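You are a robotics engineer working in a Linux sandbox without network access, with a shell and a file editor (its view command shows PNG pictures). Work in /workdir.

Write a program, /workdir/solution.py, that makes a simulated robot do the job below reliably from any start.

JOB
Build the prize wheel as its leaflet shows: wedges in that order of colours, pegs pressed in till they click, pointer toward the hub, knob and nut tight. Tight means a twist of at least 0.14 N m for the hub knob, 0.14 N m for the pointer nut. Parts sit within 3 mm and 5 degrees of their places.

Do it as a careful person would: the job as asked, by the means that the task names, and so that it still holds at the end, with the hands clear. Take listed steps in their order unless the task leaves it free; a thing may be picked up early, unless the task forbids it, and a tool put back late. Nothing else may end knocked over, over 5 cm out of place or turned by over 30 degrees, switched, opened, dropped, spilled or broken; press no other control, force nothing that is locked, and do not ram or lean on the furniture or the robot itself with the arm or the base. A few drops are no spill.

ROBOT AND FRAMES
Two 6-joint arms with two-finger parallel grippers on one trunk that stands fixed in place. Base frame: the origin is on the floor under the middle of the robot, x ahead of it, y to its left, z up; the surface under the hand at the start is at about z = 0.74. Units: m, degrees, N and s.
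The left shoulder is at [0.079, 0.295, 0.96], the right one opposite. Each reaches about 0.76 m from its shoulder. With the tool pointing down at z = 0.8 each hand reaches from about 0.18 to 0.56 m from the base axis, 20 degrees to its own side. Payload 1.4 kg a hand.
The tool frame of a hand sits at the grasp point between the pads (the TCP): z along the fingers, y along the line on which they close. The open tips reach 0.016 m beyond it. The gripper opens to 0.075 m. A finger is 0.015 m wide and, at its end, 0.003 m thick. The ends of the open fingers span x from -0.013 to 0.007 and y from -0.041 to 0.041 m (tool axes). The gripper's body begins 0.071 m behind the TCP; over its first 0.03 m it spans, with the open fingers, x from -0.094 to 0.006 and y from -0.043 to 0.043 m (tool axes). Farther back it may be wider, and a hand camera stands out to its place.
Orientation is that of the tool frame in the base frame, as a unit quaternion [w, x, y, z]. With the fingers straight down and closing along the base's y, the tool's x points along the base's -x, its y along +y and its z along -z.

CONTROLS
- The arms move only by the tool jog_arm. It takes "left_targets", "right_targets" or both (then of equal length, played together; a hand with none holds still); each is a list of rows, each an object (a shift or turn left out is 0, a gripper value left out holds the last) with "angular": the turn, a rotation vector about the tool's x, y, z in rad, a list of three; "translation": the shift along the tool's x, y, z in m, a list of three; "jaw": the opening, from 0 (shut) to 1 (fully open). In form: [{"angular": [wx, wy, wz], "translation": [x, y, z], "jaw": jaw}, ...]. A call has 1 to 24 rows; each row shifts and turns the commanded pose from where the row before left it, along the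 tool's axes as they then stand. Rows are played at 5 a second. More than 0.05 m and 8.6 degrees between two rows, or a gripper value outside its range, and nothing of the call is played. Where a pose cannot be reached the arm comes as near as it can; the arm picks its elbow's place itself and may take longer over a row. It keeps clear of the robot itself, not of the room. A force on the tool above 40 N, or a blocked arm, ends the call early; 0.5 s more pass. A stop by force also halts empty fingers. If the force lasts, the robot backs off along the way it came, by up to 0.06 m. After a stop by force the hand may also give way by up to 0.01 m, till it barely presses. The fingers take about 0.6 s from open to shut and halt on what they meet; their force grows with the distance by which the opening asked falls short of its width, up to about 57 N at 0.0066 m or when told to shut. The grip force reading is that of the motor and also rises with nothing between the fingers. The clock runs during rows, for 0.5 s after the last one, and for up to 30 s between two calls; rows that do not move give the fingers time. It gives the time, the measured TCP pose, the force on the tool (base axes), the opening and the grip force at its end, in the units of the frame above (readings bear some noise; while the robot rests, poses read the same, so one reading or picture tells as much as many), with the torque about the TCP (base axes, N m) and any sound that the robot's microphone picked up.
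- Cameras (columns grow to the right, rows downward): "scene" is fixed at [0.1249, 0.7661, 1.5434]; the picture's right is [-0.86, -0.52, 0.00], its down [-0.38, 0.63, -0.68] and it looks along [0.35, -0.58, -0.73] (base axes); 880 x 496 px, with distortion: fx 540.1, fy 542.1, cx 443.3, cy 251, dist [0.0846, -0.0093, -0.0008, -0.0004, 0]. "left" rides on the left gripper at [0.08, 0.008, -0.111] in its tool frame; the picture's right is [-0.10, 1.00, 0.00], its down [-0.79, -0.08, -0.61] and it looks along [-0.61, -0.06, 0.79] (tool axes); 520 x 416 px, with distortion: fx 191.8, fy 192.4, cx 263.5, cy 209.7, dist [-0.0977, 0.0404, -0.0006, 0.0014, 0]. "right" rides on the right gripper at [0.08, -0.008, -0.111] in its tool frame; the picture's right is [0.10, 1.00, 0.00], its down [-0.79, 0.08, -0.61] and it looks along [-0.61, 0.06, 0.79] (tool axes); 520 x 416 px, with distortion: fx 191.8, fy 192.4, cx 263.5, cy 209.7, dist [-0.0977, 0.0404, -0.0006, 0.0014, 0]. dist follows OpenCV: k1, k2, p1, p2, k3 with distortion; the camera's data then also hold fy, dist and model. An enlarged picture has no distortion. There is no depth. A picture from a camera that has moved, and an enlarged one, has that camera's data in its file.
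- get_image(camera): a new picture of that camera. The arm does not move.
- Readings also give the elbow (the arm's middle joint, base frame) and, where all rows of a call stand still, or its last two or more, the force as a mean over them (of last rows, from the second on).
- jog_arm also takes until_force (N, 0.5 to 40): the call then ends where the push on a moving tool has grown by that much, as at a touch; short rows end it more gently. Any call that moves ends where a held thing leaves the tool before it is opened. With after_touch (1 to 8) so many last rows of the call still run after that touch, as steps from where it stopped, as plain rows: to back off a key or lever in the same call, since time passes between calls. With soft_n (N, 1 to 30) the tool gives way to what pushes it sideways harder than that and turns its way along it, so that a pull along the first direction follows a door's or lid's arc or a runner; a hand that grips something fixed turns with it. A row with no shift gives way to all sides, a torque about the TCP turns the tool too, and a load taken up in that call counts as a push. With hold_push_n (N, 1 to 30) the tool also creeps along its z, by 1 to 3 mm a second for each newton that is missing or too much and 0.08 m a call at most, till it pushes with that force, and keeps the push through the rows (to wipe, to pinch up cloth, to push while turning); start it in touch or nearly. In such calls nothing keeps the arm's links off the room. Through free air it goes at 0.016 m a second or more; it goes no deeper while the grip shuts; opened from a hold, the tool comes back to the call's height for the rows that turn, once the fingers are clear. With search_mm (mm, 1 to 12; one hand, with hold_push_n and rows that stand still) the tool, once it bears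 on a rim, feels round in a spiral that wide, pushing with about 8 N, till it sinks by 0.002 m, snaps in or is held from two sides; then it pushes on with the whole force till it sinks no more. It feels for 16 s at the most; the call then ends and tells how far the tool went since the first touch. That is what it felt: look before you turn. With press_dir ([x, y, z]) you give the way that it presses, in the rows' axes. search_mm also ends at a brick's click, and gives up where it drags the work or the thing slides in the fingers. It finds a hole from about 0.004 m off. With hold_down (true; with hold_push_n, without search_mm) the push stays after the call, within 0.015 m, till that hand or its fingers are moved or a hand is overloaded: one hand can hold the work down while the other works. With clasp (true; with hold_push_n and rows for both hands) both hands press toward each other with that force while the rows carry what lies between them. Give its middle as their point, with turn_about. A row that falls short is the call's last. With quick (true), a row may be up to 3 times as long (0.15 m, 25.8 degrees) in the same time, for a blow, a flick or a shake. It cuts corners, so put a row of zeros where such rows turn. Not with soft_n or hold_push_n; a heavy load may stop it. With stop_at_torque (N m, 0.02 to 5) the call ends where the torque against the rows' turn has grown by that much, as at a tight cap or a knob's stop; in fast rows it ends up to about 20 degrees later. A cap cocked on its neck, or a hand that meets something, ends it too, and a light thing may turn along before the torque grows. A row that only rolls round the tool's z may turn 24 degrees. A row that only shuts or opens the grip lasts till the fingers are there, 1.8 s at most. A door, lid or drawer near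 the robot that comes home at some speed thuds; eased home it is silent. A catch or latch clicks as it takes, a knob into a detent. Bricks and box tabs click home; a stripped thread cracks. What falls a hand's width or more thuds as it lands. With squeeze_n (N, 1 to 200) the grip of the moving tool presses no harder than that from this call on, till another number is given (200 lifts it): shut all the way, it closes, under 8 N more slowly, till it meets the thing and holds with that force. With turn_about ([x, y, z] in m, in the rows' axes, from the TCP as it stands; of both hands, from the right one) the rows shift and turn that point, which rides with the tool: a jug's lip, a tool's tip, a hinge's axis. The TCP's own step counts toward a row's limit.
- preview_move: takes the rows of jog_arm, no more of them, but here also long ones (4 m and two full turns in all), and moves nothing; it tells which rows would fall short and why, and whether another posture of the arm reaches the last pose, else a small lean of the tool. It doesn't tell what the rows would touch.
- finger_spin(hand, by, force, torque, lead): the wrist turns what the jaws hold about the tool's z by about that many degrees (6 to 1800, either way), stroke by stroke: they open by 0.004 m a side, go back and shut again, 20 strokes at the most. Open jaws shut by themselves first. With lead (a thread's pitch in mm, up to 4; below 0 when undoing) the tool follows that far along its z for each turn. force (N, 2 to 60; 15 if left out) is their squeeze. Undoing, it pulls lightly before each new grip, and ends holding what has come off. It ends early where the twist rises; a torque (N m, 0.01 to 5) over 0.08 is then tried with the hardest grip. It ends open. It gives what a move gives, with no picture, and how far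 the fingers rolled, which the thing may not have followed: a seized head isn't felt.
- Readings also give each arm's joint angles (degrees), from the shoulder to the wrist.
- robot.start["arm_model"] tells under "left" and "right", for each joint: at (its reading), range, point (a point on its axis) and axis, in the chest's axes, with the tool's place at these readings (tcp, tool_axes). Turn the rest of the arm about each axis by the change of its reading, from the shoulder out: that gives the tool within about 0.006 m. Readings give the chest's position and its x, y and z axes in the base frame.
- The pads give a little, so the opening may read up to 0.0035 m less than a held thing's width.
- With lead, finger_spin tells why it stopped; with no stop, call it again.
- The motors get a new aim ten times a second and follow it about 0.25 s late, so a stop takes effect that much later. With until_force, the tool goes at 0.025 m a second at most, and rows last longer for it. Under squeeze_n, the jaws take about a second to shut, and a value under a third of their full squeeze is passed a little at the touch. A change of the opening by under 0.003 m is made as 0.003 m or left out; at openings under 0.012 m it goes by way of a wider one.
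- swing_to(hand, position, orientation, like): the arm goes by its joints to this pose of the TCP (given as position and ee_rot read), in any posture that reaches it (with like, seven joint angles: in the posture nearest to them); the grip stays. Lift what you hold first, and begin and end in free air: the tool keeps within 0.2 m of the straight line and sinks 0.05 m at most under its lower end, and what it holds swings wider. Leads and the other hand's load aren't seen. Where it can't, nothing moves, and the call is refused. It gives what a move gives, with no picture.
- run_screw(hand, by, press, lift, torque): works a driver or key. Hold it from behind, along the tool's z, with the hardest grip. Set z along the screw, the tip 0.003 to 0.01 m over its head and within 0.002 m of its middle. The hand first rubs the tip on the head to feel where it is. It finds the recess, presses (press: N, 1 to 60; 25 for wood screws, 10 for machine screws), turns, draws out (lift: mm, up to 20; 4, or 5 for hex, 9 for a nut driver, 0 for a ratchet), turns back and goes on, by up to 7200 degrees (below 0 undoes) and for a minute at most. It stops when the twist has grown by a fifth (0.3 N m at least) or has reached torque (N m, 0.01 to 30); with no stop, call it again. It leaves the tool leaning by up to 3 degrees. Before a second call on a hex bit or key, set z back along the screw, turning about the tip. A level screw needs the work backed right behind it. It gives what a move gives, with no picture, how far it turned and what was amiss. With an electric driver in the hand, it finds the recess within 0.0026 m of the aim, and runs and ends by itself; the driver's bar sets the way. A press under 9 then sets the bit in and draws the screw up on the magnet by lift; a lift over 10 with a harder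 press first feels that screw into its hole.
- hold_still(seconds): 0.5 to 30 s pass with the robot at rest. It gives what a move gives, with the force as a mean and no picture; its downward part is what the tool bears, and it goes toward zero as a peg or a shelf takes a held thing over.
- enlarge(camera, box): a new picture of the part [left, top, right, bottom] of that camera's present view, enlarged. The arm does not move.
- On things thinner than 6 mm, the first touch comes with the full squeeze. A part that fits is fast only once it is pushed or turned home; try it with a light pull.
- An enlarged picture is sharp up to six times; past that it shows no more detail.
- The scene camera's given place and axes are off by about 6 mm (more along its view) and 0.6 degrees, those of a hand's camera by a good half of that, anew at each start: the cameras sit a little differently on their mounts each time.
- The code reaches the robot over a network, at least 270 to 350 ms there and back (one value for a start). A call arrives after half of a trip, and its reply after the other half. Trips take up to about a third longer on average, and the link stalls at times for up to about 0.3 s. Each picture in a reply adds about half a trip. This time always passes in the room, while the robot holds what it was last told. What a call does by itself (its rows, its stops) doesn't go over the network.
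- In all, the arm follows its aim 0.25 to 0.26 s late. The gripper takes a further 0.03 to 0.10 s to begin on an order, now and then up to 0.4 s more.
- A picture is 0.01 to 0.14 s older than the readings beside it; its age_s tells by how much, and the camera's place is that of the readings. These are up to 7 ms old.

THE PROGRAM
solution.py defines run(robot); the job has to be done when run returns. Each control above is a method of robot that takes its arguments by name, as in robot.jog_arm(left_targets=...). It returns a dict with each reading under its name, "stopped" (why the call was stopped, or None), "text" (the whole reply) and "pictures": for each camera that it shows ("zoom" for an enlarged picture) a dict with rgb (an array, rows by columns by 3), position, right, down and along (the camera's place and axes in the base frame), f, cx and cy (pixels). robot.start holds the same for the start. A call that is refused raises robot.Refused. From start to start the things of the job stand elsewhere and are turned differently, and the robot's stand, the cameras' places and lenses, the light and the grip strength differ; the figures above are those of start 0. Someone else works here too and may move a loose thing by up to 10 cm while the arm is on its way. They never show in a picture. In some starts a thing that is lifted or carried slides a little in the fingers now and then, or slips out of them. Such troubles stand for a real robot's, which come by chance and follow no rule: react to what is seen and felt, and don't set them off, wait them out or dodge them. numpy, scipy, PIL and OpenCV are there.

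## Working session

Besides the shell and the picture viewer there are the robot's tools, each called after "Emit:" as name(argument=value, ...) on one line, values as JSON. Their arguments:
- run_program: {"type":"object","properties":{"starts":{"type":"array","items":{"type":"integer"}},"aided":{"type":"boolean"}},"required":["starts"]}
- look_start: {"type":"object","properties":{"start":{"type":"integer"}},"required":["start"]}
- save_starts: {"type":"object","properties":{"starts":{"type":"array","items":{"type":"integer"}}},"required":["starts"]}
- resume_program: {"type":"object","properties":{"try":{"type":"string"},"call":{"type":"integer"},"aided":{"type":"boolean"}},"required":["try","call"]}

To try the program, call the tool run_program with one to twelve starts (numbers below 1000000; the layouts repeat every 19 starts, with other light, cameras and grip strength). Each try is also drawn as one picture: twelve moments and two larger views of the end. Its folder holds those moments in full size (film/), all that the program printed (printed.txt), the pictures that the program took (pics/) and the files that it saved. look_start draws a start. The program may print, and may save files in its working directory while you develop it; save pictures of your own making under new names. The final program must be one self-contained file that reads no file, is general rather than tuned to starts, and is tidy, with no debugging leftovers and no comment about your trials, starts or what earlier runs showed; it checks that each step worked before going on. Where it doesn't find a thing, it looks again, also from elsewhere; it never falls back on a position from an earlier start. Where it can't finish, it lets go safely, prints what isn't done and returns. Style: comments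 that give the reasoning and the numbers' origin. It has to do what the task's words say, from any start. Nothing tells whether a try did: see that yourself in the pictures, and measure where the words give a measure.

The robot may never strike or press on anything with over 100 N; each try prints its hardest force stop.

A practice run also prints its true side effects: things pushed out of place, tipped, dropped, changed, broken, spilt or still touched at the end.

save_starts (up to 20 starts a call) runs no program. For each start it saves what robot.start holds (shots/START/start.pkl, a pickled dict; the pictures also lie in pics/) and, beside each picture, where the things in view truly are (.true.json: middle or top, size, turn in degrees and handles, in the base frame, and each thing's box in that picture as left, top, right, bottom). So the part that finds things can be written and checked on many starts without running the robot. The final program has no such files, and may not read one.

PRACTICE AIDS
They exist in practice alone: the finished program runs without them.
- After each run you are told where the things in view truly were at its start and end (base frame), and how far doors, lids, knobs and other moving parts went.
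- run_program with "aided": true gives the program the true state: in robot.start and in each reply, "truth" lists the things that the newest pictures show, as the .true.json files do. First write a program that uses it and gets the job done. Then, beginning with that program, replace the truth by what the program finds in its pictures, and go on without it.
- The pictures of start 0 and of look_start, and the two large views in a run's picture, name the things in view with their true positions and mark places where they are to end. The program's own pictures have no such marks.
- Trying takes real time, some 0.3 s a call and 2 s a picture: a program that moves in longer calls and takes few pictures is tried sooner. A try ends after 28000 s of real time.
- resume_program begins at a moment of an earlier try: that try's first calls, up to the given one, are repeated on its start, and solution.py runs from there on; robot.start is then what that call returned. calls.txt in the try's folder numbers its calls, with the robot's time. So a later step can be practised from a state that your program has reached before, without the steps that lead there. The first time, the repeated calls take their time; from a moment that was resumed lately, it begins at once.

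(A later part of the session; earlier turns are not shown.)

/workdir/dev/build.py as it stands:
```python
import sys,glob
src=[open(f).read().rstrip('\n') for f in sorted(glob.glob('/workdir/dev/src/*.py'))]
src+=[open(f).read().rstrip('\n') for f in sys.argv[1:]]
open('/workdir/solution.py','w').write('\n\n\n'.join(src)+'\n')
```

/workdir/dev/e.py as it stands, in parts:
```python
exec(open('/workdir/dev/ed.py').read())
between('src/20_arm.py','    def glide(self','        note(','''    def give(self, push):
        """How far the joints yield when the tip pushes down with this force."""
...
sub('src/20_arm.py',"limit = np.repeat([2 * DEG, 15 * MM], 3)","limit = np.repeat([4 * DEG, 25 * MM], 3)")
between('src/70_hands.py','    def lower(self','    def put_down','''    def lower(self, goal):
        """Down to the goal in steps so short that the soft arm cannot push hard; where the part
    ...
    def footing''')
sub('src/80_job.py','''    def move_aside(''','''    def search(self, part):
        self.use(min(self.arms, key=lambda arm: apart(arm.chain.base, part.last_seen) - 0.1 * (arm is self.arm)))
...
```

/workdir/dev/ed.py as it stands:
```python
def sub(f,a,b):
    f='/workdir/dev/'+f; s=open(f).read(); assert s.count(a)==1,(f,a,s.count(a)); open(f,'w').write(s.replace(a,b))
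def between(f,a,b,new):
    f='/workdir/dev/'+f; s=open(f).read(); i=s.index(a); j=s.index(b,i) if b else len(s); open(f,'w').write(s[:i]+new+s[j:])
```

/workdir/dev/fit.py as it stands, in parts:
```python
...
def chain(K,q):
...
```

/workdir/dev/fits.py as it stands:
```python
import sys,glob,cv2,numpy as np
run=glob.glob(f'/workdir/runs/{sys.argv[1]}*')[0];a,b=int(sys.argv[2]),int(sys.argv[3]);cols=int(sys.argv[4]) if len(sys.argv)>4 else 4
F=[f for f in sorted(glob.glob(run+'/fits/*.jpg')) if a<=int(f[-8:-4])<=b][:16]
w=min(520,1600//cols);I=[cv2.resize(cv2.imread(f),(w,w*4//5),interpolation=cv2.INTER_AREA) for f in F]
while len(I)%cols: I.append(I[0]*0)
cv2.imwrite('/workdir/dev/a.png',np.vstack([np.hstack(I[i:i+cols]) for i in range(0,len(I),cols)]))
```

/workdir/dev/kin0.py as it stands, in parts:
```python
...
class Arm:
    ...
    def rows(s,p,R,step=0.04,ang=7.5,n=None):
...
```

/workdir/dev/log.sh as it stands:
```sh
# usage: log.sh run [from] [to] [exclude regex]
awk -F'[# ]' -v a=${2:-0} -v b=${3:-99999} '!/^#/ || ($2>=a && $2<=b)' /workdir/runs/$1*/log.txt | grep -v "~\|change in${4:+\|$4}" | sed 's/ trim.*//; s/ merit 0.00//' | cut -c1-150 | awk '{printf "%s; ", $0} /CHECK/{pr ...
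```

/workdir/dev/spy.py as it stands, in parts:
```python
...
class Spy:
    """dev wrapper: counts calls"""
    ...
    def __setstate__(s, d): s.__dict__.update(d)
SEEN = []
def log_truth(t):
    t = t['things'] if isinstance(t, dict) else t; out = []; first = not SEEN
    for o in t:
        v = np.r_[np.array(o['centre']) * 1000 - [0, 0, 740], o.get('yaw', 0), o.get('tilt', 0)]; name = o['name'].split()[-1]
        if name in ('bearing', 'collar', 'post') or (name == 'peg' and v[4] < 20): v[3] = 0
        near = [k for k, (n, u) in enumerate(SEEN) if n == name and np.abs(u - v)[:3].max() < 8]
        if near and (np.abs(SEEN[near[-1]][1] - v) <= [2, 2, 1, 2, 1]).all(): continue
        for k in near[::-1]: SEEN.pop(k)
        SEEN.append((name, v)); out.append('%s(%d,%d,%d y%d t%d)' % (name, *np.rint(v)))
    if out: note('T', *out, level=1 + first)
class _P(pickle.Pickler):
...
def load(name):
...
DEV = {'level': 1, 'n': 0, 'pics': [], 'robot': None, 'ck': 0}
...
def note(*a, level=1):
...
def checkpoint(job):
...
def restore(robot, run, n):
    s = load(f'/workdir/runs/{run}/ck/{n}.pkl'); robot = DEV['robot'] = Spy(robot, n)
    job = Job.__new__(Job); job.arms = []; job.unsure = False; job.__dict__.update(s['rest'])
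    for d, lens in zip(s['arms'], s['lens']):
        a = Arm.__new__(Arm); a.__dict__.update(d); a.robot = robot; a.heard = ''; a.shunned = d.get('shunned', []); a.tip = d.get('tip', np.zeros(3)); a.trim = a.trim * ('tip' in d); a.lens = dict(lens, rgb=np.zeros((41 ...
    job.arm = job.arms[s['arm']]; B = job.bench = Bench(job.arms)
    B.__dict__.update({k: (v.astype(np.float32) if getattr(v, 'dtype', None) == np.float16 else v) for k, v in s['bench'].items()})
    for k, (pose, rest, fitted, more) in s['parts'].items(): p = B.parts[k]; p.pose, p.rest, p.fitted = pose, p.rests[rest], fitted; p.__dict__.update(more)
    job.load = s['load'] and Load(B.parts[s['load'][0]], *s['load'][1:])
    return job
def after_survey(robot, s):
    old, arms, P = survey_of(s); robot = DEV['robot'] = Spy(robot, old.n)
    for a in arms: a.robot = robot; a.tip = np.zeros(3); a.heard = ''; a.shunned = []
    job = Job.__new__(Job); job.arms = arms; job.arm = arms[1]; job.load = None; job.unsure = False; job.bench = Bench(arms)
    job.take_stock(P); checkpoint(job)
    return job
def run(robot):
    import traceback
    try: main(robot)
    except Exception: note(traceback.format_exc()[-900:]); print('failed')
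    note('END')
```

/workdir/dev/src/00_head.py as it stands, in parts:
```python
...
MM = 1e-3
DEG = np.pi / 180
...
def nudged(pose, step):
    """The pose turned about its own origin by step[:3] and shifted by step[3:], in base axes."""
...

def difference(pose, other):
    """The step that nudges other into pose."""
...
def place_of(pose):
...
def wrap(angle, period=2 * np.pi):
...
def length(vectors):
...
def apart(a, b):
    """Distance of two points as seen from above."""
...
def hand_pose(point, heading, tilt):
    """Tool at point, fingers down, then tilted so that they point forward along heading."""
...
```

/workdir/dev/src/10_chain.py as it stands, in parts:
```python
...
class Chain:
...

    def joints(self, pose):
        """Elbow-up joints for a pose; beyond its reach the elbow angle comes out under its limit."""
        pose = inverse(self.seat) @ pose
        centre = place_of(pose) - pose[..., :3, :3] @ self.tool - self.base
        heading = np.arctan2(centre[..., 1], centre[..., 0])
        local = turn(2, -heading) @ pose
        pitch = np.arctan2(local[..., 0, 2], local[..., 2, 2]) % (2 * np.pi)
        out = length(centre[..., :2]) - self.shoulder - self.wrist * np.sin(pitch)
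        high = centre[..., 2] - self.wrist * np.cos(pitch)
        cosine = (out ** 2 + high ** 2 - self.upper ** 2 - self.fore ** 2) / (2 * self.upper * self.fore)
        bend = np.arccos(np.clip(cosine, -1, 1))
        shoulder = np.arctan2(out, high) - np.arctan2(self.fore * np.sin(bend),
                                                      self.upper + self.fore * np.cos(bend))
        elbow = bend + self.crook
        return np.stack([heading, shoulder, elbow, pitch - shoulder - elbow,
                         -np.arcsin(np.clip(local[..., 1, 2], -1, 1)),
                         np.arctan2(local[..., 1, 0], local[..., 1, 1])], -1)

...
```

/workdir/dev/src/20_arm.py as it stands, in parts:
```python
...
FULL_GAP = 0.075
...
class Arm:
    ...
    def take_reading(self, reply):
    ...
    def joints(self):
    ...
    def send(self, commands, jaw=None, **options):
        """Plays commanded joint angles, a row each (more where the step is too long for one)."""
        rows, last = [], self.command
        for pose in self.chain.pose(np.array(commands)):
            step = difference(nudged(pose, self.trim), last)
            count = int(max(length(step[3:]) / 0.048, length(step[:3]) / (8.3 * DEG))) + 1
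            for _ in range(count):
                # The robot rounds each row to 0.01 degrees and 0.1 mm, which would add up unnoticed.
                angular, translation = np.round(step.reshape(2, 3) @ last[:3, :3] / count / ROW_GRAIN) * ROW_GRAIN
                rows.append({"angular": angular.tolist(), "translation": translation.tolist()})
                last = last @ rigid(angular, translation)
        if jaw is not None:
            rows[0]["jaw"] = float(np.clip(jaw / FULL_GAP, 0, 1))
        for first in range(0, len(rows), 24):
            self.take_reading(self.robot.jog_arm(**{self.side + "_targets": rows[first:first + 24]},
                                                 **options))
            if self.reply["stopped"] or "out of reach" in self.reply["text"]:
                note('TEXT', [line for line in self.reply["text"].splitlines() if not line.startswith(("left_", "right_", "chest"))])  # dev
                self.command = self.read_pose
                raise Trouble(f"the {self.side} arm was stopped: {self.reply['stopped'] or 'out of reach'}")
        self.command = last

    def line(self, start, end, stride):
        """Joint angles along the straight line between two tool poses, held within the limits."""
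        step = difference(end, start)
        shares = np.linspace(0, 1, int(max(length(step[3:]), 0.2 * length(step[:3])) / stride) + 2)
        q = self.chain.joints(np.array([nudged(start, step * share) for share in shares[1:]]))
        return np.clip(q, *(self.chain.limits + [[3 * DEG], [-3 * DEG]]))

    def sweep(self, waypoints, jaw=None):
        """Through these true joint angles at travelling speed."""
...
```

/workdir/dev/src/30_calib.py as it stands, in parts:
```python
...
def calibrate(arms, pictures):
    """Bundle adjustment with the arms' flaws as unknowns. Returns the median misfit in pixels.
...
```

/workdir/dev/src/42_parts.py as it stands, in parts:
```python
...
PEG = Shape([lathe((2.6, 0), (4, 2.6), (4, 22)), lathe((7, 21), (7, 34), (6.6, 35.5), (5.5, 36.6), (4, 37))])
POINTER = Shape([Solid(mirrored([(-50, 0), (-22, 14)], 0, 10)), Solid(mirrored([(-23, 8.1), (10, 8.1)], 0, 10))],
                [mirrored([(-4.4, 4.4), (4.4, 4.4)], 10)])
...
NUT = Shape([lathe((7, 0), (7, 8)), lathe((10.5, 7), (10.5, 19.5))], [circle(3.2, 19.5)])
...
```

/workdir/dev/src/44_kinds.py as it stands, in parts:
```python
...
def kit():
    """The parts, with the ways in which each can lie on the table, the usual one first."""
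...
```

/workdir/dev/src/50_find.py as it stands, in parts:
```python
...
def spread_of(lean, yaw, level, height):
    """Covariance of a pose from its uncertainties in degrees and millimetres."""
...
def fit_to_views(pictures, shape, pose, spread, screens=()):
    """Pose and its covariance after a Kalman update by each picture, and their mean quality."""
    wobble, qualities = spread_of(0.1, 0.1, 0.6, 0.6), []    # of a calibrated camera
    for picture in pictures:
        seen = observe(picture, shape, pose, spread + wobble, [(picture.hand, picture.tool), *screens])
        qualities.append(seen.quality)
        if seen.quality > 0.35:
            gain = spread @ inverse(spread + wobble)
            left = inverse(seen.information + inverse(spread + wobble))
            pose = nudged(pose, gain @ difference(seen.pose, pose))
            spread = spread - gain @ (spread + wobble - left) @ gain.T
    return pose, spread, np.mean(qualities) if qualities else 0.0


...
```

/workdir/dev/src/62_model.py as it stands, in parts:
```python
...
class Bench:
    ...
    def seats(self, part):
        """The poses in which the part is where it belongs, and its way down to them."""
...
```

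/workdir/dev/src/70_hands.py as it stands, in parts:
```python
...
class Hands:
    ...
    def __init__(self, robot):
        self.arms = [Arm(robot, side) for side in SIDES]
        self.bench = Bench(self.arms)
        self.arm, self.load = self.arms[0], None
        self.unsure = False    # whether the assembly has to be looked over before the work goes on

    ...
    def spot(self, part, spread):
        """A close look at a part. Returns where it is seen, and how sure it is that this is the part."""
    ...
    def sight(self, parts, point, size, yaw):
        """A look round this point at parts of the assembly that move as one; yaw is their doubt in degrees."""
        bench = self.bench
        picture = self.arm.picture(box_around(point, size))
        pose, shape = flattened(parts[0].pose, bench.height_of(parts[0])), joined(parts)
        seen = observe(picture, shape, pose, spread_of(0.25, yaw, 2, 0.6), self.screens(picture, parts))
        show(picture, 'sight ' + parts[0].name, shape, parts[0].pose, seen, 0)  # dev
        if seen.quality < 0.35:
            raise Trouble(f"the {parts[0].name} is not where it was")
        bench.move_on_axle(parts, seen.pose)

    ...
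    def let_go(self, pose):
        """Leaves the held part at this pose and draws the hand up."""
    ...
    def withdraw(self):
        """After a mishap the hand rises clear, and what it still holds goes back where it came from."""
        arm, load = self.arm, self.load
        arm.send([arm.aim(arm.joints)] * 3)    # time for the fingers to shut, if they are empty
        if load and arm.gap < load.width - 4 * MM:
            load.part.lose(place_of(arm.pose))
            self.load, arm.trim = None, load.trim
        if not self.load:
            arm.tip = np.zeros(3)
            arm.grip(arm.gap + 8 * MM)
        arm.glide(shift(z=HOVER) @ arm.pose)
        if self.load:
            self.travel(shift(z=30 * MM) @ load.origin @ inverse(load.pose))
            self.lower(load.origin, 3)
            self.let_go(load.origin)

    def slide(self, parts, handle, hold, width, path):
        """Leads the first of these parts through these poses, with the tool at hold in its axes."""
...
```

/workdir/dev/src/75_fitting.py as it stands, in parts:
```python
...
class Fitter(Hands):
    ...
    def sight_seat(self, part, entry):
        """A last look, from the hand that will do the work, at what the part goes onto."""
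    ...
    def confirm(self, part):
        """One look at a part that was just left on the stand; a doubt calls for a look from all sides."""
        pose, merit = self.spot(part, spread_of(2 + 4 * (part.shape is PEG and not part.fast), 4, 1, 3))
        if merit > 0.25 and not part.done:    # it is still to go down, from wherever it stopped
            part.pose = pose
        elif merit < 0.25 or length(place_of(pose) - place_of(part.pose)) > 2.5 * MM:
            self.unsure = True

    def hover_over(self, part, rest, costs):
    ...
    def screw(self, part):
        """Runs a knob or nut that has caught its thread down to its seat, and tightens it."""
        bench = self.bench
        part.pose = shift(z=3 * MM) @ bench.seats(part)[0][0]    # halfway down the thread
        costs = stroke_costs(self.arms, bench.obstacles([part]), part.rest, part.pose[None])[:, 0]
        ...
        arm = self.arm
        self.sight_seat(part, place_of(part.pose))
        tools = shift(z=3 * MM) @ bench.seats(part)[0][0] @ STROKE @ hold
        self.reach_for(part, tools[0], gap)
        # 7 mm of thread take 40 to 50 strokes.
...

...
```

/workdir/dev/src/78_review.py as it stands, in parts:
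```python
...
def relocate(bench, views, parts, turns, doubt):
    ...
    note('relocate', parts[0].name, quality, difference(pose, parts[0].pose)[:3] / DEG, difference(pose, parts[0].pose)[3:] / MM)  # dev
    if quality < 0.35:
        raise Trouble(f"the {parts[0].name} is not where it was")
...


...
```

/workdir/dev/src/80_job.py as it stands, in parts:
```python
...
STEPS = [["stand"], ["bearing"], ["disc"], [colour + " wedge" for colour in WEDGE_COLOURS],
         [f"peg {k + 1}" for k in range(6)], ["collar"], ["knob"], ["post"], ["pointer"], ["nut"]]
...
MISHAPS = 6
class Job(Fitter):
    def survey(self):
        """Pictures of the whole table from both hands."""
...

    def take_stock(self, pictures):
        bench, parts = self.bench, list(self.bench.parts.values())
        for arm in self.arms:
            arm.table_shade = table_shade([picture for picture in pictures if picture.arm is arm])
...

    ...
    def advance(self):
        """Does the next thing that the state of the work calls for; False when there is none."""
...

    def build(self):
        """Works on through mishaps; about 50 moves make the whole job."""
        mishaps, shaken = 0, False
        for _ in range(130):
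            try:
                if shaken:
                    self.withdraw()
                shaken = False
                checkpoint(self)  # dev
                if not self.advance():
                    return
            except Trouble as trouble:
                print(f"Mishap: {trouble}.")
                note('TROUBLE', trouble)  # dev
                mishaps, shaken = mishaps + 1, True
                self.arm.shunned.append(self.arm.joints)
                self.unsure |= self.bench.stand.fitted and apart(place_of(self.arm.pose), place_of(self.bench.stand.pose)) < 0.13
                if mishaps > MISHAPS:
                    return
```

```bash
cd /workdir; bash dev/log.sh 040 | cut -c1-7000
```

```text
#608 CHECKPOINT; 
#608 PLAN post right cost 0.11 final True tilt 8.14; spot post q 0.61 merit 0.42 [-0.3 0.2 -3.2] [0.9 0.2 -0.7]; settle [-0.5 0.5 -1.0]; reach post [-0.5 -0.5 0.9]; gap 19.80 of 21.00; T post(499,-197,161 y0 t1); T post(497,-198,153 y0 t1); held post q 0.67 [0.6 0.9 0.1] [1.0 -1.3 -1.1]; sight stand q 0.55 [0.1 0.3 0.1] [0.4 0.5 -1.0]; T post(500,-195,138 y0 t2); settle [1.1 0.2 2.0]; settle [-0.1 -0.2 0.2]; T post(496,-196,123 y0 t2); probe sunk 9.10 [-2.2 -0.7] [-6.3 -1.9 -1.3]; T post(498,-195,105 y0 t2); lower 70.60 -> 53.62 push 0.00 [0.6 0.2] 0.20; T post(498,-195,93 y0 t2); lower 53.62 -> 40.28 push 0.00 [0.7 0.1] 1.60; T post(498,-195,83 y0 t2); lower 40.28 -> 30.14 push 0.00 [1.4 0.3] 4.10; T post(498,-195,75 y0 t2); lower 30.14 -> 22.40 push 0.00 [1.6 0.7] 3.30; T post(498,-195,65 y0 t2); lower 22.40 -> 12.02 push 0.00 [1.5 0.6] 3.10; T post(498,-195,51 y0 t0); lower 12.02 -> -1.50 push 0.00 [1.0 0.1] 2.50; spot post q 0.72 merit 0.63 [0.2 -0.7 -0.5] [-0.2 0.3 1.4]; CHECKPOINT; 
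#632 PLAN pointer right cost 0.96 final True tilt 24.16; TEXT ['t: 1326.2', "right hand out of reach, approached as far as the arm can: row 12 (row 12: the arm can't take that pose from this posture; sh; TROUBLE the right arm was stopped: out of reach; CHECKPOINT; 
#636 PLAN pointer right cost 0.98 final True tilt 24.16; spot pointer q 0.85 merit 0.85 [0.3 -0.4 -0.4] [1.8 1.3 0.0]; settle [2.0 2.8 5.1]; settle [-0.7 -1.1 -1.6]; reach pointer [-1.2 -2.1 -2.0]; settle [0.1 0.1 -0.2]; gap 15.10 of 16.20; T pointer(493,-179,124 y-86 t1); held pointer q 0.86 [0.3 0.4 0.1] [1.1 1.3 0.3]; sight stand q 0.53 [0.1 -0.3 0.0] [-0.8 0.3 0.6]; T pointer(497,-177,111 y-86 t1); settle [0.7 -1.4 -0.2]; settle [0.4 -0.5 -0.1]; T pointer(496,-179,105 y-86 t0); probe sunk 1.30 [0.6 -3.0] [-4.2 -0.8 1.7]; probe sunk 1.67 [0.6 -2.8] [-0.9 -1.4 4.4]; probe sunk 2.13 [0.7 -2.5] [-1.8 -1.1 5.7]; T pointer(496,-179,130 y-86 t0); T pointer(496,-179,128 y-86 t0); T pointer(496,-176,133 y-86 t1); held pointer q 0.89 [0.1 0.2 -0.0] [-0.1 0.4 -0.2]; sight stand q 0.50 [-0.0 -0.0 -0.0] [0.3 0.2 -0.1]; T pointer(499,-176,117 y-86 t2); T pointer(497,-177,111 y-86 t2); settle [-0.5 -0.2 -1.1]; T pointer(495,-176,100 y-86 t1); probe sunk 7.11 [-0.5 0.1] [-6.5 -1.4 0.4]; T pointer(497,-175,87 y-86 t2); lower 12.59 -> -0.67 push 0.00 [1.5 1.3] 1.70; T pointer(497,-174,84 y-86 t11); spot pointer q 0.58 merit 0.54 [-8.4 -0.9 -0.3] [0.3 0.3 0.9]; CHECKPOINT; 
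#667 PLAN nut right cost 1.25 final True tilt 1.03; spot nut q 0.64 merit 0.62 [0.2 0.3 2.8] [2.0 -1.1 0.8]; settle [0.7 0.8 0.5]; reach nut [0.3 0.2 0.4]; gap 20.60 of 21.00; held nut q 0.75 [0.3 -0.3 -0.0] [0.5 -1.8 2.7]; sight stand q 0.46 [-0.2 0.3 0.8] [-1.7 0.2 -0.0]; settle [1.5 -0.6 1.4]; settle [-0.8 -0.3 -0.6]; settle [-0.5 -0.1 1.4]; probe sunk 4.28 [-0.8 -1.1] [1.8 0.7 1.2]; first stroke [-1.6 1.2 4.5] 80.00; pull rise 1.04 [2.2 1.3 -2.9]; spot nut q 0.63 merit 0.57 [0.1 0.2 0.4] [-1.1 -0.1 2.3]; CHECKPOINT; 
#690 HOVER nut right 1.08; sight stand q 0.41 [0.2 -0.1 0.7] [0.0 -1.7 0.2]; settle [0.2 0.6 -1.9]; reach nut [-0.2 0.2 2.5]; settle [-1.0 -0.4 1.0]; settle [3.8 0.4 3.9]; settle [-1.7 -0.4 -2.7]; settle [-0.6 -0.3 -0.8]; TROUBLE the fingers did not close on the nut; CHECKPOINT; 
#725 relocate disc 0.69 [-0.1 0.1 0.0] [1.6 0.3 -0.6]; relocate stand 0.40 [-0.0 0.2 -2.0] [0.3 0.1 -0.4]; inspect red wedge 0.87 0.89 off 0.57 [-0.1 -0.1 0.3] [-0.4 -0.1 0.1]; inspect yellow wedge 0.79 0.97 off 1.04 [-0.1 0.0 -0.2] [-0.4 -0.6 0.6]; inspect blue wedge 0.88 0.92 off 0.46 [-0.3 0.1 -0.1] [-0.3 0.2 0.1]; inspect orange wedge 0.85 0.73 off 0.85 [-0.1 -0.1 -0.0] [-0.7 -0.2 0.4]; inspect green wedge 0.87 0.82 off 0.71 [0.3 0.1 -0.0] [-0.6 -0.1 0.1]; inspect purple wedge 0.86 0.80 off 0.79 [-0.1 -0.2 0.6] [-0.2 -0.2 0.4]; inspect knob 0.68 0.90 off 0.99 [0.3 -0.2 14.5] [-0.1 -0.8 0.6]; inspect nut 0.36 0.91 off 1.67 [0.4 -1.7 1.6] [-0.6 0.8 1.3]; CHECKPOINT; 
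#725 HOVER nut right 1.09; sight stand q 0.49 [-0.5 -0.2 -0.2] [-0.1 -0.1 0.8]; settle [-0.6 0.1 0.4]; reach nut [1.8 0.9 2.2]; settle [1.0 0.7 0.4]; TROUBLE the fingers did not close on the nut; CHECKPOINT; 
#753 relocate disc 0.69 [-0.0 -0.0 -0.0] [-0.1 -0.3 -0.1]; relocate stand 0.37 [0.5 0.1 0.2] [0.3 -0.1 -0.6]; inspect red wedge 0.87 0.89 off 0.58 [0.1 -0.1 0.3] [-0.2 0.3 -0.1]; inspect yellow wedge 0.85 0.96 off 0.42 [-0.1 0.0 0.0] [-0.2 -0.2 0.2]; inspect blue wedge 0.88 0.93 off 0.50 [-0.1 -0.1 -0.1] [-0.1 0.4 -0.1]; inspect orange wedge 0.91 0.70 off 0.60 [0.0 -0.3 0.3] [-0.3 -0.2 0.0]; inspect green wedge 0.89 0.78 off 0.56 [0.2 -0.1 -0.0] [-0.1 0.3 -0.3]; inspect purple wedge 0.86 0.79 off 0.69 [0.1 -0.3 0.4] [0.2 0.3 -0.2]; inspect knob 0.71 0.92 off 0.61 [0.2 -0.3 14.5] [0.1 -0.6 0.2]; inspect nut 0.45 0.83 off 1.83 [0.9 -0.6 -1.0] [-0.2 0.3 1.8]; CHECKPOINT; 
#753 HOVER nut right 1.69; sight stand q 0.44 [-0.4 -0.1 -0.4] [0.3 0.3 0.5]; settle [-0.3 -0.0 -1.4]; reach nut [0.6 0.2 3.5]; settle [-0.3 -0.1 1.8]; TROUBLE the fingers did not close on the nut; CHECKPOINT; 
#805 relocate disc 0.69 [-0.0 0.1 0.3] [-0.7 -0.8 -0.2]; relocate stand 0.40 [0.6 0.2 0.8] [0.4 -0.2 -0.8]; inspect red wedge 0.82 0.90 off 0.75 [-0.1 -0.2 0.3] [-0.4 0.2 -0.3]; inspect yellow wedge 0.82 0.98 off 0.47 [0.0 -0.2 0.1] [-0.3 0.1 -0.3]; inspect blue wedge 0.86 0.93 off 0.67 [-0.2 -0.1 -0.1] [-0.3 0.4 -0.2]; inspect orange wedge 0.85 0.70 off 0.69 [-0.2 -0.3 0.2] [-0.5 -0.2 -0.1]; inspect green wedge 0.87 0.76 off 0.81 [0.1 -0.2 -0.0] [0.1 0.3 -0.6]; inspect purple wedge 0.88 0.81 off 0.81 [0.0 -0.2 0.5] [0.1 0.4 -0.4]; inspect knob 0.66 0.97 off 0.79 [-0.0 -0.5 14.0] [0.6 -0.5 -0.0]; inspect nut 0.37 0.84 off 1.07 [-2.1 0.2 2.5] [1.0 -0.5 0.1]; CHECKPOINT; 
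#805 HOVER nut right 2.01; sight stand q 0.48 [-0.3 0.1 -0.2] [0.0 1.6 0.7]; settle [0.7 -0.1 0.2]; reach nut [0.9 0.2 2.5]; settle [0.5 0.1 -0.9]; TROUBLE the fingers did not close on the nut; CHECKPOINT; 
#837 relocate disc 0.68 [0.1 -0.1 -0.0] [0.1 -1.5 0.2]; relocate stand 0.44 [0.3 -0.2 -0.1] [0.5 0.0 -0.5]; inspect red wedge 0.87 0.91 off 0.77 [-0.0 -0.1 0.1] [-0.6 -0.2 0.2]; inspect yellow wedge 0.83 0.98 off 0.67 [-0.0 0.0 0.0] [-0.5 -0.4 0.2]; inspect blue wedge 0.89 0.91 off 0.43 [-0.2 -0.2 -0.1] [-0.3 0.1 -0.1]; inspect orange wedge 0.90 0.69 off 0.85 [-0.1 -0.3 0.1] [-0.6 -0.5 0.2]; inspect green wedge 0.90 0.81 off 0.95 [0.1 -0.0 -0.1] [-0.8 -0.2 0.2]; inspect purple wedge 0.86 0.84 off 0.93 [0.0 -0.2 0.4] [-0.5 -0.3 0.4]; inspect knob 0.67 0.88 off 1.09 [0.2 -0.2 14.0] [-0.1 -1.0 0.5]; inspect nut 0.42 0.88 off 0.90 [-0.3 -1.3 2.0] [0.4 0.4 0.7]; CHECKPOINT; 
#837 HOVER nut right 2.20; sight stand q 0.53 [-0.3 0.0 0.6] [-1.3 0.6 0.2]; settle [-0.2 -0.4 -2.3]; reach nut [0.7 0.1 1.8]; T pointer(498,-176,84 y-86 t9); TROUBLE the fingers did not close on the nut; CHECKPOINT; 
#880 relocate disc 0.69 [0.0 0.0 0.1] [0.8 -0.7 -0.0]; relocate stand 0.44 [0.3 -0.0 -0.4] [0.6 0.0 -0.2]; inspect red wedge 0.88 0.91 off 0.84 [0.0 0.0 0.2] [-0.7 -0.2 0.2]; inspect yellow wedge 0.83 0.98 off 0.64 [0.0 -0.0 -0.0] [-0.5 -0.4 0.1]; inspect blue wedge 0.90 0.91 off 0.50 [-0.1 -0.2 -0.1] [-0.3 0.1 -0.2]; inspect orange wedge 0.91 0.69 off 0.79 [-0.0 -0.3 0.1] [-0.5 -0.5 0.0]; inspect green wedge 0.90 0.81 off 0.86 [0.2 0.0 0.0] [-0.8 -0.2 0.1]; inspect purple wedge 0.86 0.84 off 0.89 [0.1 -0.2 0.4] [-0.5 -0.2 0.4]; inspect knob 0.68 0.89 off 0.90 [0.1 -0.2 13.9] [0.1 -0.8 0.3]; inspect nut 0.41 0.89 off 0.65 [-0.1 -1.3 0.7] [0.4 0.5 -0.2]; CHECKPOINT; 
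#880 HOVER nut right 2.88; sight stand q 0.52 [-0.3 0.3 0.1] [-1.2 1.4 0.0]; settle [0.6 -0.3 -1.0]; reach nut [-0.3 -0.3 0.7]; TROUBLE the fingers did not close on the nut; END; 
```

```bash
cd /workdir; grep "TEXT" runs/040*/log.txt | cut -c1-900; grep "gap .* of 21\|stroke " runs/040*/log.txt | head -20; python dev/fits.py 040 660 730 3
```

```text
#633 TEXT ['t: 1326.2', "right hand out of reach, approached as far as the arm can: row 12 (row 12: the arm can't take that pose from this posture; short by 0.014 m and 1.0 degrees)", "right joints allow a turn about the tool's z of: [80.0, 0.0]"]
#615 gap 19.80 of 21.00
#674 gap 20.60 of 21.00
#686 first stroke [-1.6 1.2 4.5] 80.00
#698 ~ gap 21.30 of 21.00
#699 ~ stroke 1 [-1.6 0.3 1.4] gap 21.20 Mz 80
#702 ~ gap 21.60 of 21.00
#703 ~ stroke 2 [-1.5 -2.5 4.8] gap 20.80 Mz 50
#709 ~ gap 22.80 of 21.00
#710 ~ stroke 3 [-1.3 1.3 -0.6] gap 21.20 Mz 100
#713 ~ gap 23.10 of 21.00
#733 ~ gap 21.10 of 21.00
#734 ~ stroke 1 [-0.3 0.5 -0.6] gap 21.10 Mz 80
#737 ~ gap 21.00 of 21.00
#738 ~ stroke 2 [-0.5 -0.7 -1.4] gap 20.90 Mz 100
#741 ~ gap 26.90 of 21.00
#761 ~ gap 21.70 of 21.00
#762 ~ stroke 1 [-0.1 0.2 2.9] gap 21.10 Mz 70
#765 ~ gap 21.20 of 21.00
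#766 ~ stroke 2 [0.1 0.2 1.0] gap 21.20 Mz 90
#769 ~ gap 21.60 of 21.00
```

View /workdir/dev/a.png

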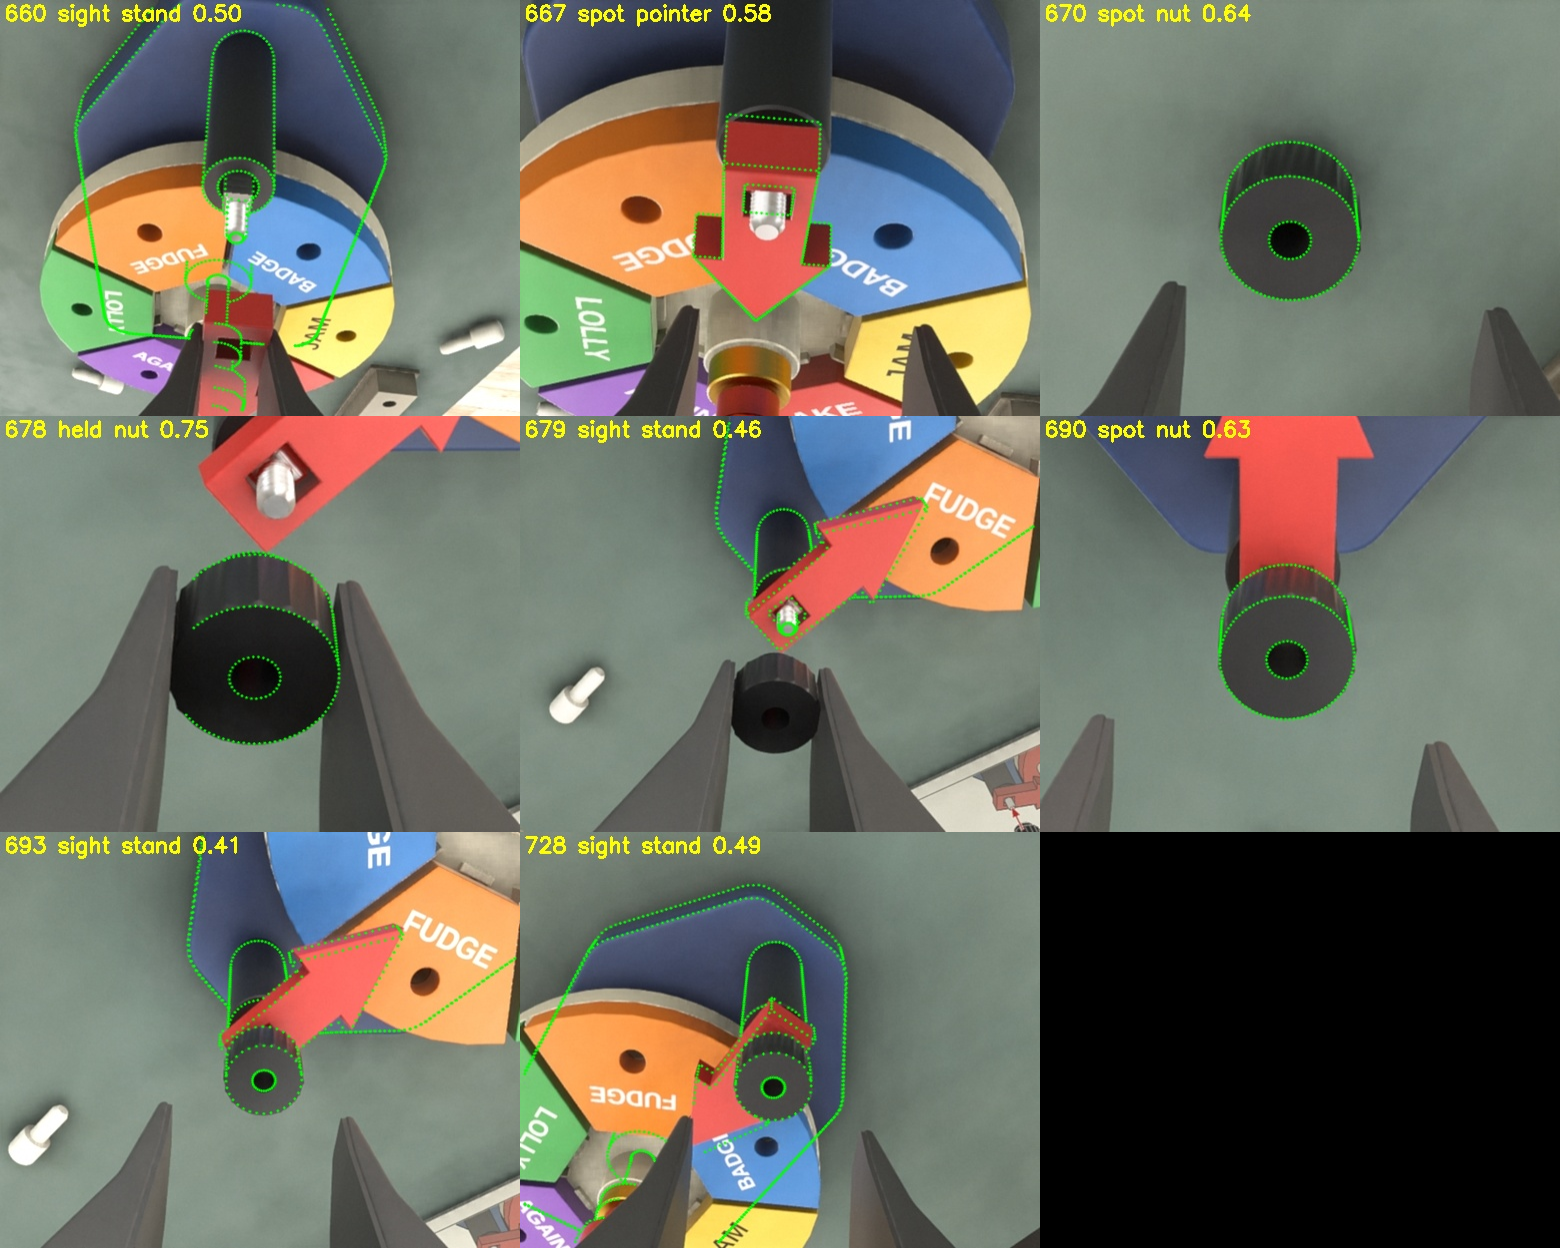

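```bash
cd /workdir; python - <<'EOF'
exec(open('/workdir/dev/ed.py').read())
between('src/20_arm.py','''        if jaw is not None:
            rows[0]''','''            if self.reply["stopped"] or''','''        if jaw is not None:    # a row that does nothing but move the fingers lasts till they are there
            rows += [{}] * ("squeeze_n" in options)
            rows[-1 if "squeeze_n" in options else 0]["jaw"] = float(np.clip(jaw / FULL_GAP, 0, 1))
        for first in range(0, len(rows), 24):
            self.take_reading(self.robot.jog_arm(**{self.side + "_targets": rows[first:first + 24]},
                                                 **options))
''')
sub('src/10_chain.py','''    def joints(self, pose):
        """Elbow-up joints for a pose; beyond its reach the elbow angle comes out under its limit."""''','''    def joints(self, pose, least_bend=0.0):
        """Elbow-up joints for a pose; one beyond its reach is pointed at, with the least bend."""''')
sub('src/10_chain.py','np.arccos(np.clip(cosine, -1, 1))','np.arccos(np.clip(cosine, -1, np.cos(least_bend)))')
sub('src/20_arm.py','for share in shares[1:]]))','for share in shares[1:]]), 12 * DEG)')
sub('src/70_hands.py','if seen.quality < 0.35:','if seen.quality < 0.28:')
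sub('src/78_review.py','if quality < 0.35:','if quality < 0.28:')
sub('src/50_find.py','if seen.quality > 0.35:','if seen.quality > 0.3:')
sub('src/75_fitting.py','''        pose, merit = self.spot(part, spread_of(2 + 4 * (part.shape is PEG and not part.fast), 4, 1, 3))
        if merit > 0.25 and not part.done:    # it is still to go down, from wherever it stopped
            part.pose = pose
        elif merit < 0.25 or length(place_of(pose) - place_of(part.pose)) > 2.5 * MM:
            self.unsure = True
''','''        # A peg may lean until it is pressed; the pointer droops by 10 degrees until the nut is tight.
        loose = not part.done or part.shape is POINTER
        pose, merit = self.spot(part, spread_of(5 if loose else 2, 4, 1, 3))
        if merit < 0.25 or part.done and length(place_of(pose) - place_of(part.pose)) > 2.5 * MM:
            self.unsure = True
        elif loose:
            part.pose = pose
''')
sub('src/75_fitting.py','''        self.sight_seat(part, place_of(part.pose))
        part.pose = bench.seats(part)[0][0]
''','''        for clamped in [part] + [bench.parts["pointer"]] * (part.shape is NUT):
            clamped.pose = bench.seats(clamped)[0][0]
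        self.sight_seat(part, place_of(part.pose))
''')
EOF
cat > dev/x8.py <<'EOF'
def main(robot):
    job = restore(robot, '040_start1', 690); P = job.bench.parts; B = job.bench
    STEPS.pop(4)
    arm = job.arm
    for z in (.02, .1, .2):
      for tilt in (0, 45):
        for bend in (20, 16, 12, 9, 6, 3):
            q = arm.chain.joints(hand_pose([1.2, -.3, z * 2], 0, tilt * DEG), bend * DEG); T = arm.chain.pose(q)
            d = difference(nudged(T, arm.trim), arm.command).reshape(2, 3) @ arm.command[:3, :3]
            r = robot.preview_move(right_targets=[{'angular': d[0].tolist(), 'translation': d[1].tolist()}])
            note(z, tilt, bend, place_of(T) / MM, r['text'][-110:].replace('\n', ' '))
    job.build()
EOF
python dev/build.py dev/spy.py dev/x8.py
```

```text
(no output)
```

Emit:
resume_program(try="040_start1", call=690, aided=true)

```text
start 1: the program ran to its end; ended at 1967 s after 269 calls; force stops 0; side effects: none; picture: runs/041_start1/film.png
truly, at the start (base frame, m): wheel stand middle [0.54, -0.081, 0.79], turned -90.0 degrees; thrust bearing middle [0.303, 0.042, 0.746], turned 5.0 degrees; wheel disc middle [0.596, 0.203, 0.756], turned 154.0 degrees; prize wedge middle [0.563, -0.271, 0.746], turned 106.0 degrees; prize wedge middle [0.349, -0.373, 0.746], turned 12.0 degrees; prize wedge middle [0.439, -0.36, 0.746], turned 18.0 degrees; prize wedge middle [0.34, -0.266, 0.746], turned -167.0 degrees; prize wedge middle [0.536, -0.399, 0.746], turned -113.0 degrees; prize wedge middle [0.429, -0.255, 0.746], turned -175.0 degrees; hub collar middle [0.355, -0.189, 0.745], turned 147.0 degrees; pointer post middle [0.388, -0.066, 0.77], turned 37.0 degrees; pointer middle [0.429, 0.139, 0.745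], turned -164.0 degrees; wheel peg middle [0.327, -0.04, 0.747], turned 144.0 degrees; wheel peg middle [0.557, 0.063, 0.747], turned 164.0 degrees; wheel peg middle [0.414, 0.249, 0.747], turned 85.0 degrees; wheel peg middle [0.4, -0.167, 0.747], turned 159.0 degrees
truly, at the end (base frame, m): wheel stand middle [0.494, -0.12, 0.79], turned -87.0 degrees; wheel disc middle [0.492, -0.094, 0.789], turned 122.0 degrees; prize wedge middle [0.463, -0.048, 0.791], turned 122.0 degrees; prize wedge middle [0.438, -0.096, 0.791], turned -178.0 degrees; prize wedge middle [0.467, -0.143, 0.791], turned -118.0 degrees; prize wedge middle [0.521, -0.141, 0.791], turned -58.0 degrees; prize wedge middle [0.547, -0.092, 0.791], turned 2.0 degrees; prize wedge middle [0.518, -0.046, 0.791], turned 63.0 degrees; hub collar middle [0.493, -0.094, 0.81], turned -80.0 degrees; pointer post middle [0.498, -0.196, 0.791], turned 57.0 degrees; pointer middle [0.497, -0.176, 0.826], turned -88.0 degrees; wheel peg middle [0.327, -0.04, 0.747], turned 144.0 degrees; wheel peg middle [0.557, 0.063, 0.747], turned 164.0 degrees; wheel peg middle [0.414, 0.249, 0.747], turned 85.0 degrees; wheel peg middle [0.509, -0.328, 0.747], turned 7.0 degrees; wheel peg middle [0.37, 0.315, 0.747], turned 160.0 degrees
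failed
```

```bash
cd /workdir; bash dev/log.sh 041 0 9999 settle | cut -c1-5000
```

```text
#690 0.02 0 20 [540.3 -299.9 4.9] every row is in reach; 0.02 0 16 [543.1 -299.9 5.0] every row is in reach; 0.02 0 12 [545.3 -299.9 5.1] every row is in reach; 0.02 0 9 [546.5 -299.9 5.2] every row is in reach; 0.02 0 6 [547.4 -299.9 5.3] every row is in reach; 0.02 0 3 [547.9 -299.9 5.3] every row is in reach; 0.02 45 20 [723.6 -299.9 28.9] every row is in reach; 0.02 45 16 [726.5 -299.9 29.0] every row is in reach; 0.02 45 12 [728.7 -299.9 29.0] every row is in reach; 0.02 45 9 [729.9 -299.9 29.1] every row is in reach; 0.02 45 6 [730.8 -299.9 29.1] every row is in reach; 0.02 45 3 [731.3 -299.9 29.1] every row is in reach; 0.10 0 20 [532.1 -299.9 72.9] every row is in reach; 0.10 0 16 [534.8 -299.9 73.4] every row is in reach; 0.10 0 12 [537.0 -299.9 73.8] every row is in reach; 0.10 0 9 [538.2 -299.9 74.1] every row is in reach; 0.10 0 6 [539.1 -299.9 74.2] every row is in reach; 0.10 0 3 [539.6 -299.9 74.3] every row is in reach; 0.10 45 20 [715.2 -299.9 110.0] every row is in reach; 0.10 45 16 [718.0 -299.9 110.5] every row is in reach; 0.10 45 12 [720.2 -299.9 110.9] every row is in reach; 0.10 45 9 [721.4 -299.9 111.1] every row is in reach; 0.10 45 6 [722.2 -299.9 111.3] every row is in reach; 0.10 45 3 [722.8 -299.9 111.4] every row is in reach; 0.20 0 20 [510.7 -299.9 150.7] every row is in reach; 0.20 0 16 [513.4 -299.9 151.7] every row is in reach; 0.20 0 12 [515.4 -299.9 152.4] every row is in reach; 0.20 0 9 [516.6 -299.9 152.9] every row is in reach; 0.20 0 6 [517.4 -299.9 153.2] every row is in reach; 0.20 0 3 [517.9 -299.9 153.3] every row is in reach; 0.20 45 20 [689.2 -299.9 201.4] every row is in reach; 0.20 45 16 [691.8 -299.9 202.4] every row is in reach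; 0.20 45 12 [693.9 -299.9 203.2] every row is in reach; 0.20 45 9 [695.0 -299.9 203.6] every row is in reach; 0.20 45 6 [695.9 -299.9 204.0] every row is in reach; 0.20 45 3 [696.4 -299.9 204.2] every row is in reach; CHECKPOINT; 
#690 HOVER nut right 1.08; sight stand q 0.41 [0.3 -0.1 0.9] [-0.3 -2.2 0.3]; reach nut [0.7 0.1 2.0]; stroke 7 [-1.8 -0.9 -0.0] gap 20.70 Mz 140; T pointer(497,-176,85 y-87 t8); T pointer(497,-176,85 y-87 t6); T pointer(497,-176,85 y-87 t4); T pointer(497,-176,86 y-87 t2); T pointer(497,-176,86 y-87 t0); stroke 44 [-1.2 2.2 0.0] gap 20.90 Mz 150; stroke 46 [-1.0 1.9 -0.3] gap 21.10 Mz 150; stroke 47 [-1.3 1.6 -0.6] gap 21.00 Mz 200; tighten [10.0 15.0 22.0 21.0 24.0 33.0 22.0 27.0 24.0 26.0 34.0 28.0 29.0 24.0 36.0 28.0 30.0 35.0 35.0 35.0 35.0 38.0]; sight stand q 0.59 [-0.2 0.3 -2.9] [3.5 -1.4 -0.3]; spot nut q 0.65 merit 0.59 [0.5 -1.1 -2.1] [-0.5 0.7 1.8]; CHECKPOINT; 
#923 relocate disc 0.67 [-0.1 0.1 -0.3] [-0.3 1.4 -0.8]; relocate stand 0.50 [0.2 -0.0 -0.1] [0.4 -0.0 -0.1]; inspect red wedge 0.88 0.92 off 0.68 [0.0 -0.1 0.3] [-0.5 -0.1 0.1]; inspect yellow wedge 0.79 0.97 off 0.63 [-0.0 0.3 0.1] [-0.2 -0.2 0.4]; inspect blue wedge 0.85 0.90 off 0.67 [-0.3 -0.1 -0.3] [-0.3 0.1 0.3]; inspect orange wedge 0.92 0.64 off 0.66 [-0.0 -0.4 0.2] [-0.4 -0.3 0.1]; inspect green wedge 0.89 0.83 off 0.93 [0.1 0.1 -0.0] [-0.8 -0.1 0.3]; inspect purple wedge 0.87 0.85 off 0.70 [-0.1 -0.3 0.4] [-0.4 -0.2 0.4]; inspect knob 0.69 0.90 off 1.14 [0.3 -0.2 14.0] [-0.2 -1.0 0.5]; inspect nut 0.42 0.85 off 0.67 [-0.1 -0.8 2.6] [-0.0 0.3 0.6]; CHECKPOINT; 
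#923 Traceback (most recent call last):;   File "solution.py", line 2306, in run;     try: main(robot);   File "solution.py", line 2322, in main;     job.build();   File "solution.py", line 2207, in build;     if not self.advance():;   File "solution.py", line 2191, in advance;     self.turn_wheel(askew);   File "solution.py", line 1973, in turn_wheel;     _, costs, shares, path, handle = min(options, key=lambda option: option[0]); ValueError: min() iterable argument is empty; ; END; 
```

```bash
cd /workdir; python - <<'EOF'
exec(open('/workdir/dev/ed.py').read())
sub('src/80_job.py','''    def take_stock(self, pictures):
        bench, parts = self.bench, list(self.bench.parts.values())
''','''    def prepare(self):
        """Calibrates both arms on the room, and finds the kit."""
        self.arms[1].sweep([self.arms[1].chain.joints(self.arms[1].berth)])
        pictures = self.survey()
        misfit = calibrate(self.arms, pictures)
        note('calibrated', misfit)  # dev
        self.take_stock(pictures)

    def take_stock(self, pictures):
        bench, parts = self.bench, list(self.bench.parts.values())
''')
between('src/80_job.py','''    def build(self):''',None,'''    def build(self):
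        """Works on through mishaps; about 50 moves make the whole job."""
        mishaps = 0
        for _ in range(130):
            try:
                if self.shaken:
                    self.withdraw()
                checkpoint(self)  # dev
                if not self.advance():
                    return
            except (Trouble, self.arm.robot.Refused) as trouble:
                print(f"Mishap: {trouble}.")
                note('TROUBLE', trouble)  # dev
                mishaps, self.shaken = mishaps + 1, True
                self.arm.shunned.append(self.arm.joints)
                self.unsure |= self.bench.stand.fitted and apart(place_of(self.arm.pose), place_of(self.bench.stand.pose)) < 0.13
                if mishaps > MISHAPS:
                    return

    def retire(self):
        """Leaves the hands empty and clear, and says how the job stands."""
        for move in [self.withdraw] * self.shaken + [self.park]:
            try:
                move()
            except (Trouble, self.arm.robot.Refused) as trouble:
                print(f"Mishap: {trouble}.")
        undone = [part.name for part in self.bench.parts.values() if not part.done]
        if undone or self.unsure:
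            print("Not done:", ", ".join(undone) or "the last look over the wheel")
        else:
            print("The prize wheel is built.")
        note('RESULT', undone)  # dev


def run(robot):
    job = Job(robot)
    job.prepare()
    job.build()
    job.retire()
''')
sub('src/70_hands.py','''        self.unsure = False ''','''        self.shaken = False    # whether the hand is still where a mishap left it
        self.unsure = False ''')
sub('src/70_hands.py','''            self.let_go(load.origin)
''','''            self.let_go(load.origin)
        self.shaken = False
''')
sub('spy.py',"job.arms = []; job.unsure = False;","job.arms = []; DEV['job'] = job; job.unsure = job.shaken = False;")
sub('spy.py',"job.load = None; job.unsure = False;","job.load = None; DEV['job'] = job; job.unsure = job.shaken = False;")
sub('spy.py',"    if out: note('T', *out, level=1 + first)","""    job = DEV.get('job'); held = job and job.load and job.load.part.name.split()[-1 if 'wedge' in job.load.part.name else 0]
    if out: note('T', *out, level=1 + (first or len(out) == 1 and out[0].split('(')[0] == held))""")
sub('spy.py',"def run(robot):","""def verdict():
    t = DEV['robot'].truth
    if not t: return
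    t = t['things'] if isinstance(t, dict) else t; by = collections.defaultdict(list)
    for o in t: by[o['name'].split()[-1]].append(o)
    if not by['stand'] or not by['disc']: return
    S, D = by['stand'][0], by['disc'][0]; out = []
    for k, v in by.items():
        out.append(k + ' ' + ' '.join('%d/%d/%d' % (np.rint(apart(o['centre'], D['centre']) / MM), np.rint(o['centre'][2] * 1000 - 740), o.get('tilt', 0)) + ('y%d' % wrap(o['yaw'] - S['yaw'], 60 if k == 'wedge' else 360) if k in ('wedge', 'pointer') else '') for o in v))
    note('VERDICT', '; '.join(out))
def run(robot):""")
sub('spy.py',"    note('END')","    verdict(); note('END', 'real', time.time() - T0)")
sub('spy.py',"SEEN = []","SEEN = []; T0 = time.time()")
EOF
cat > dev/full.py <<'EOF'
def main(robot):
    robot = DEV['robot'] = Spy(robot); job = DEV['job'] = Job(robot)
    job.prepare(); job.build(); job.retire()
EOF
cat > dev/sum.py <<'EOF'
import sys,glob,re
for d in sorted(sum((glob.glob(f'/workdir/runs/{a}*') for a in sys.argv[1:]),[])):
    try: L=open(d+'/log.txt').read().splitlines()
    except OSError: continue
    out=[]
    for l in L:
        w=l.split()
        if not l.startswith('#'): out.append(l.strip()[:90]); continue
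        if w[1]=='PLAN':
            i=w.index('cost'); n=' '.join(w[2:i-1]).replace(' wedge','').replace('peg ','p')
            out.append(n+w[i-1][0].upper()+('' if w[i+3]=='True' else '>')+('(%s)'%w[i+1][:3] if float(w[i+1])>5 else ''))
        elif w[1]=='TURN': out.append('turn%d'%float(w[2]))
        elif w[1] in('TROUBLE','HEARD/STOP') and 'snap None' not in l: out.append('\n   '+l[:150]+' |')
        elif w[1]=='relocate' and w[2]=='stand': out.append('rev')
        elif w[1] in('RESULT','VERDICT','END','Traceback'): out.append('\n   '*(w[1]!='END')+l[:420])
    print(d.split('/')[-1],' '.join(out))
EOF
python dev/build.py dev/spy.py dev/full.py
```

```text
(no output)
```

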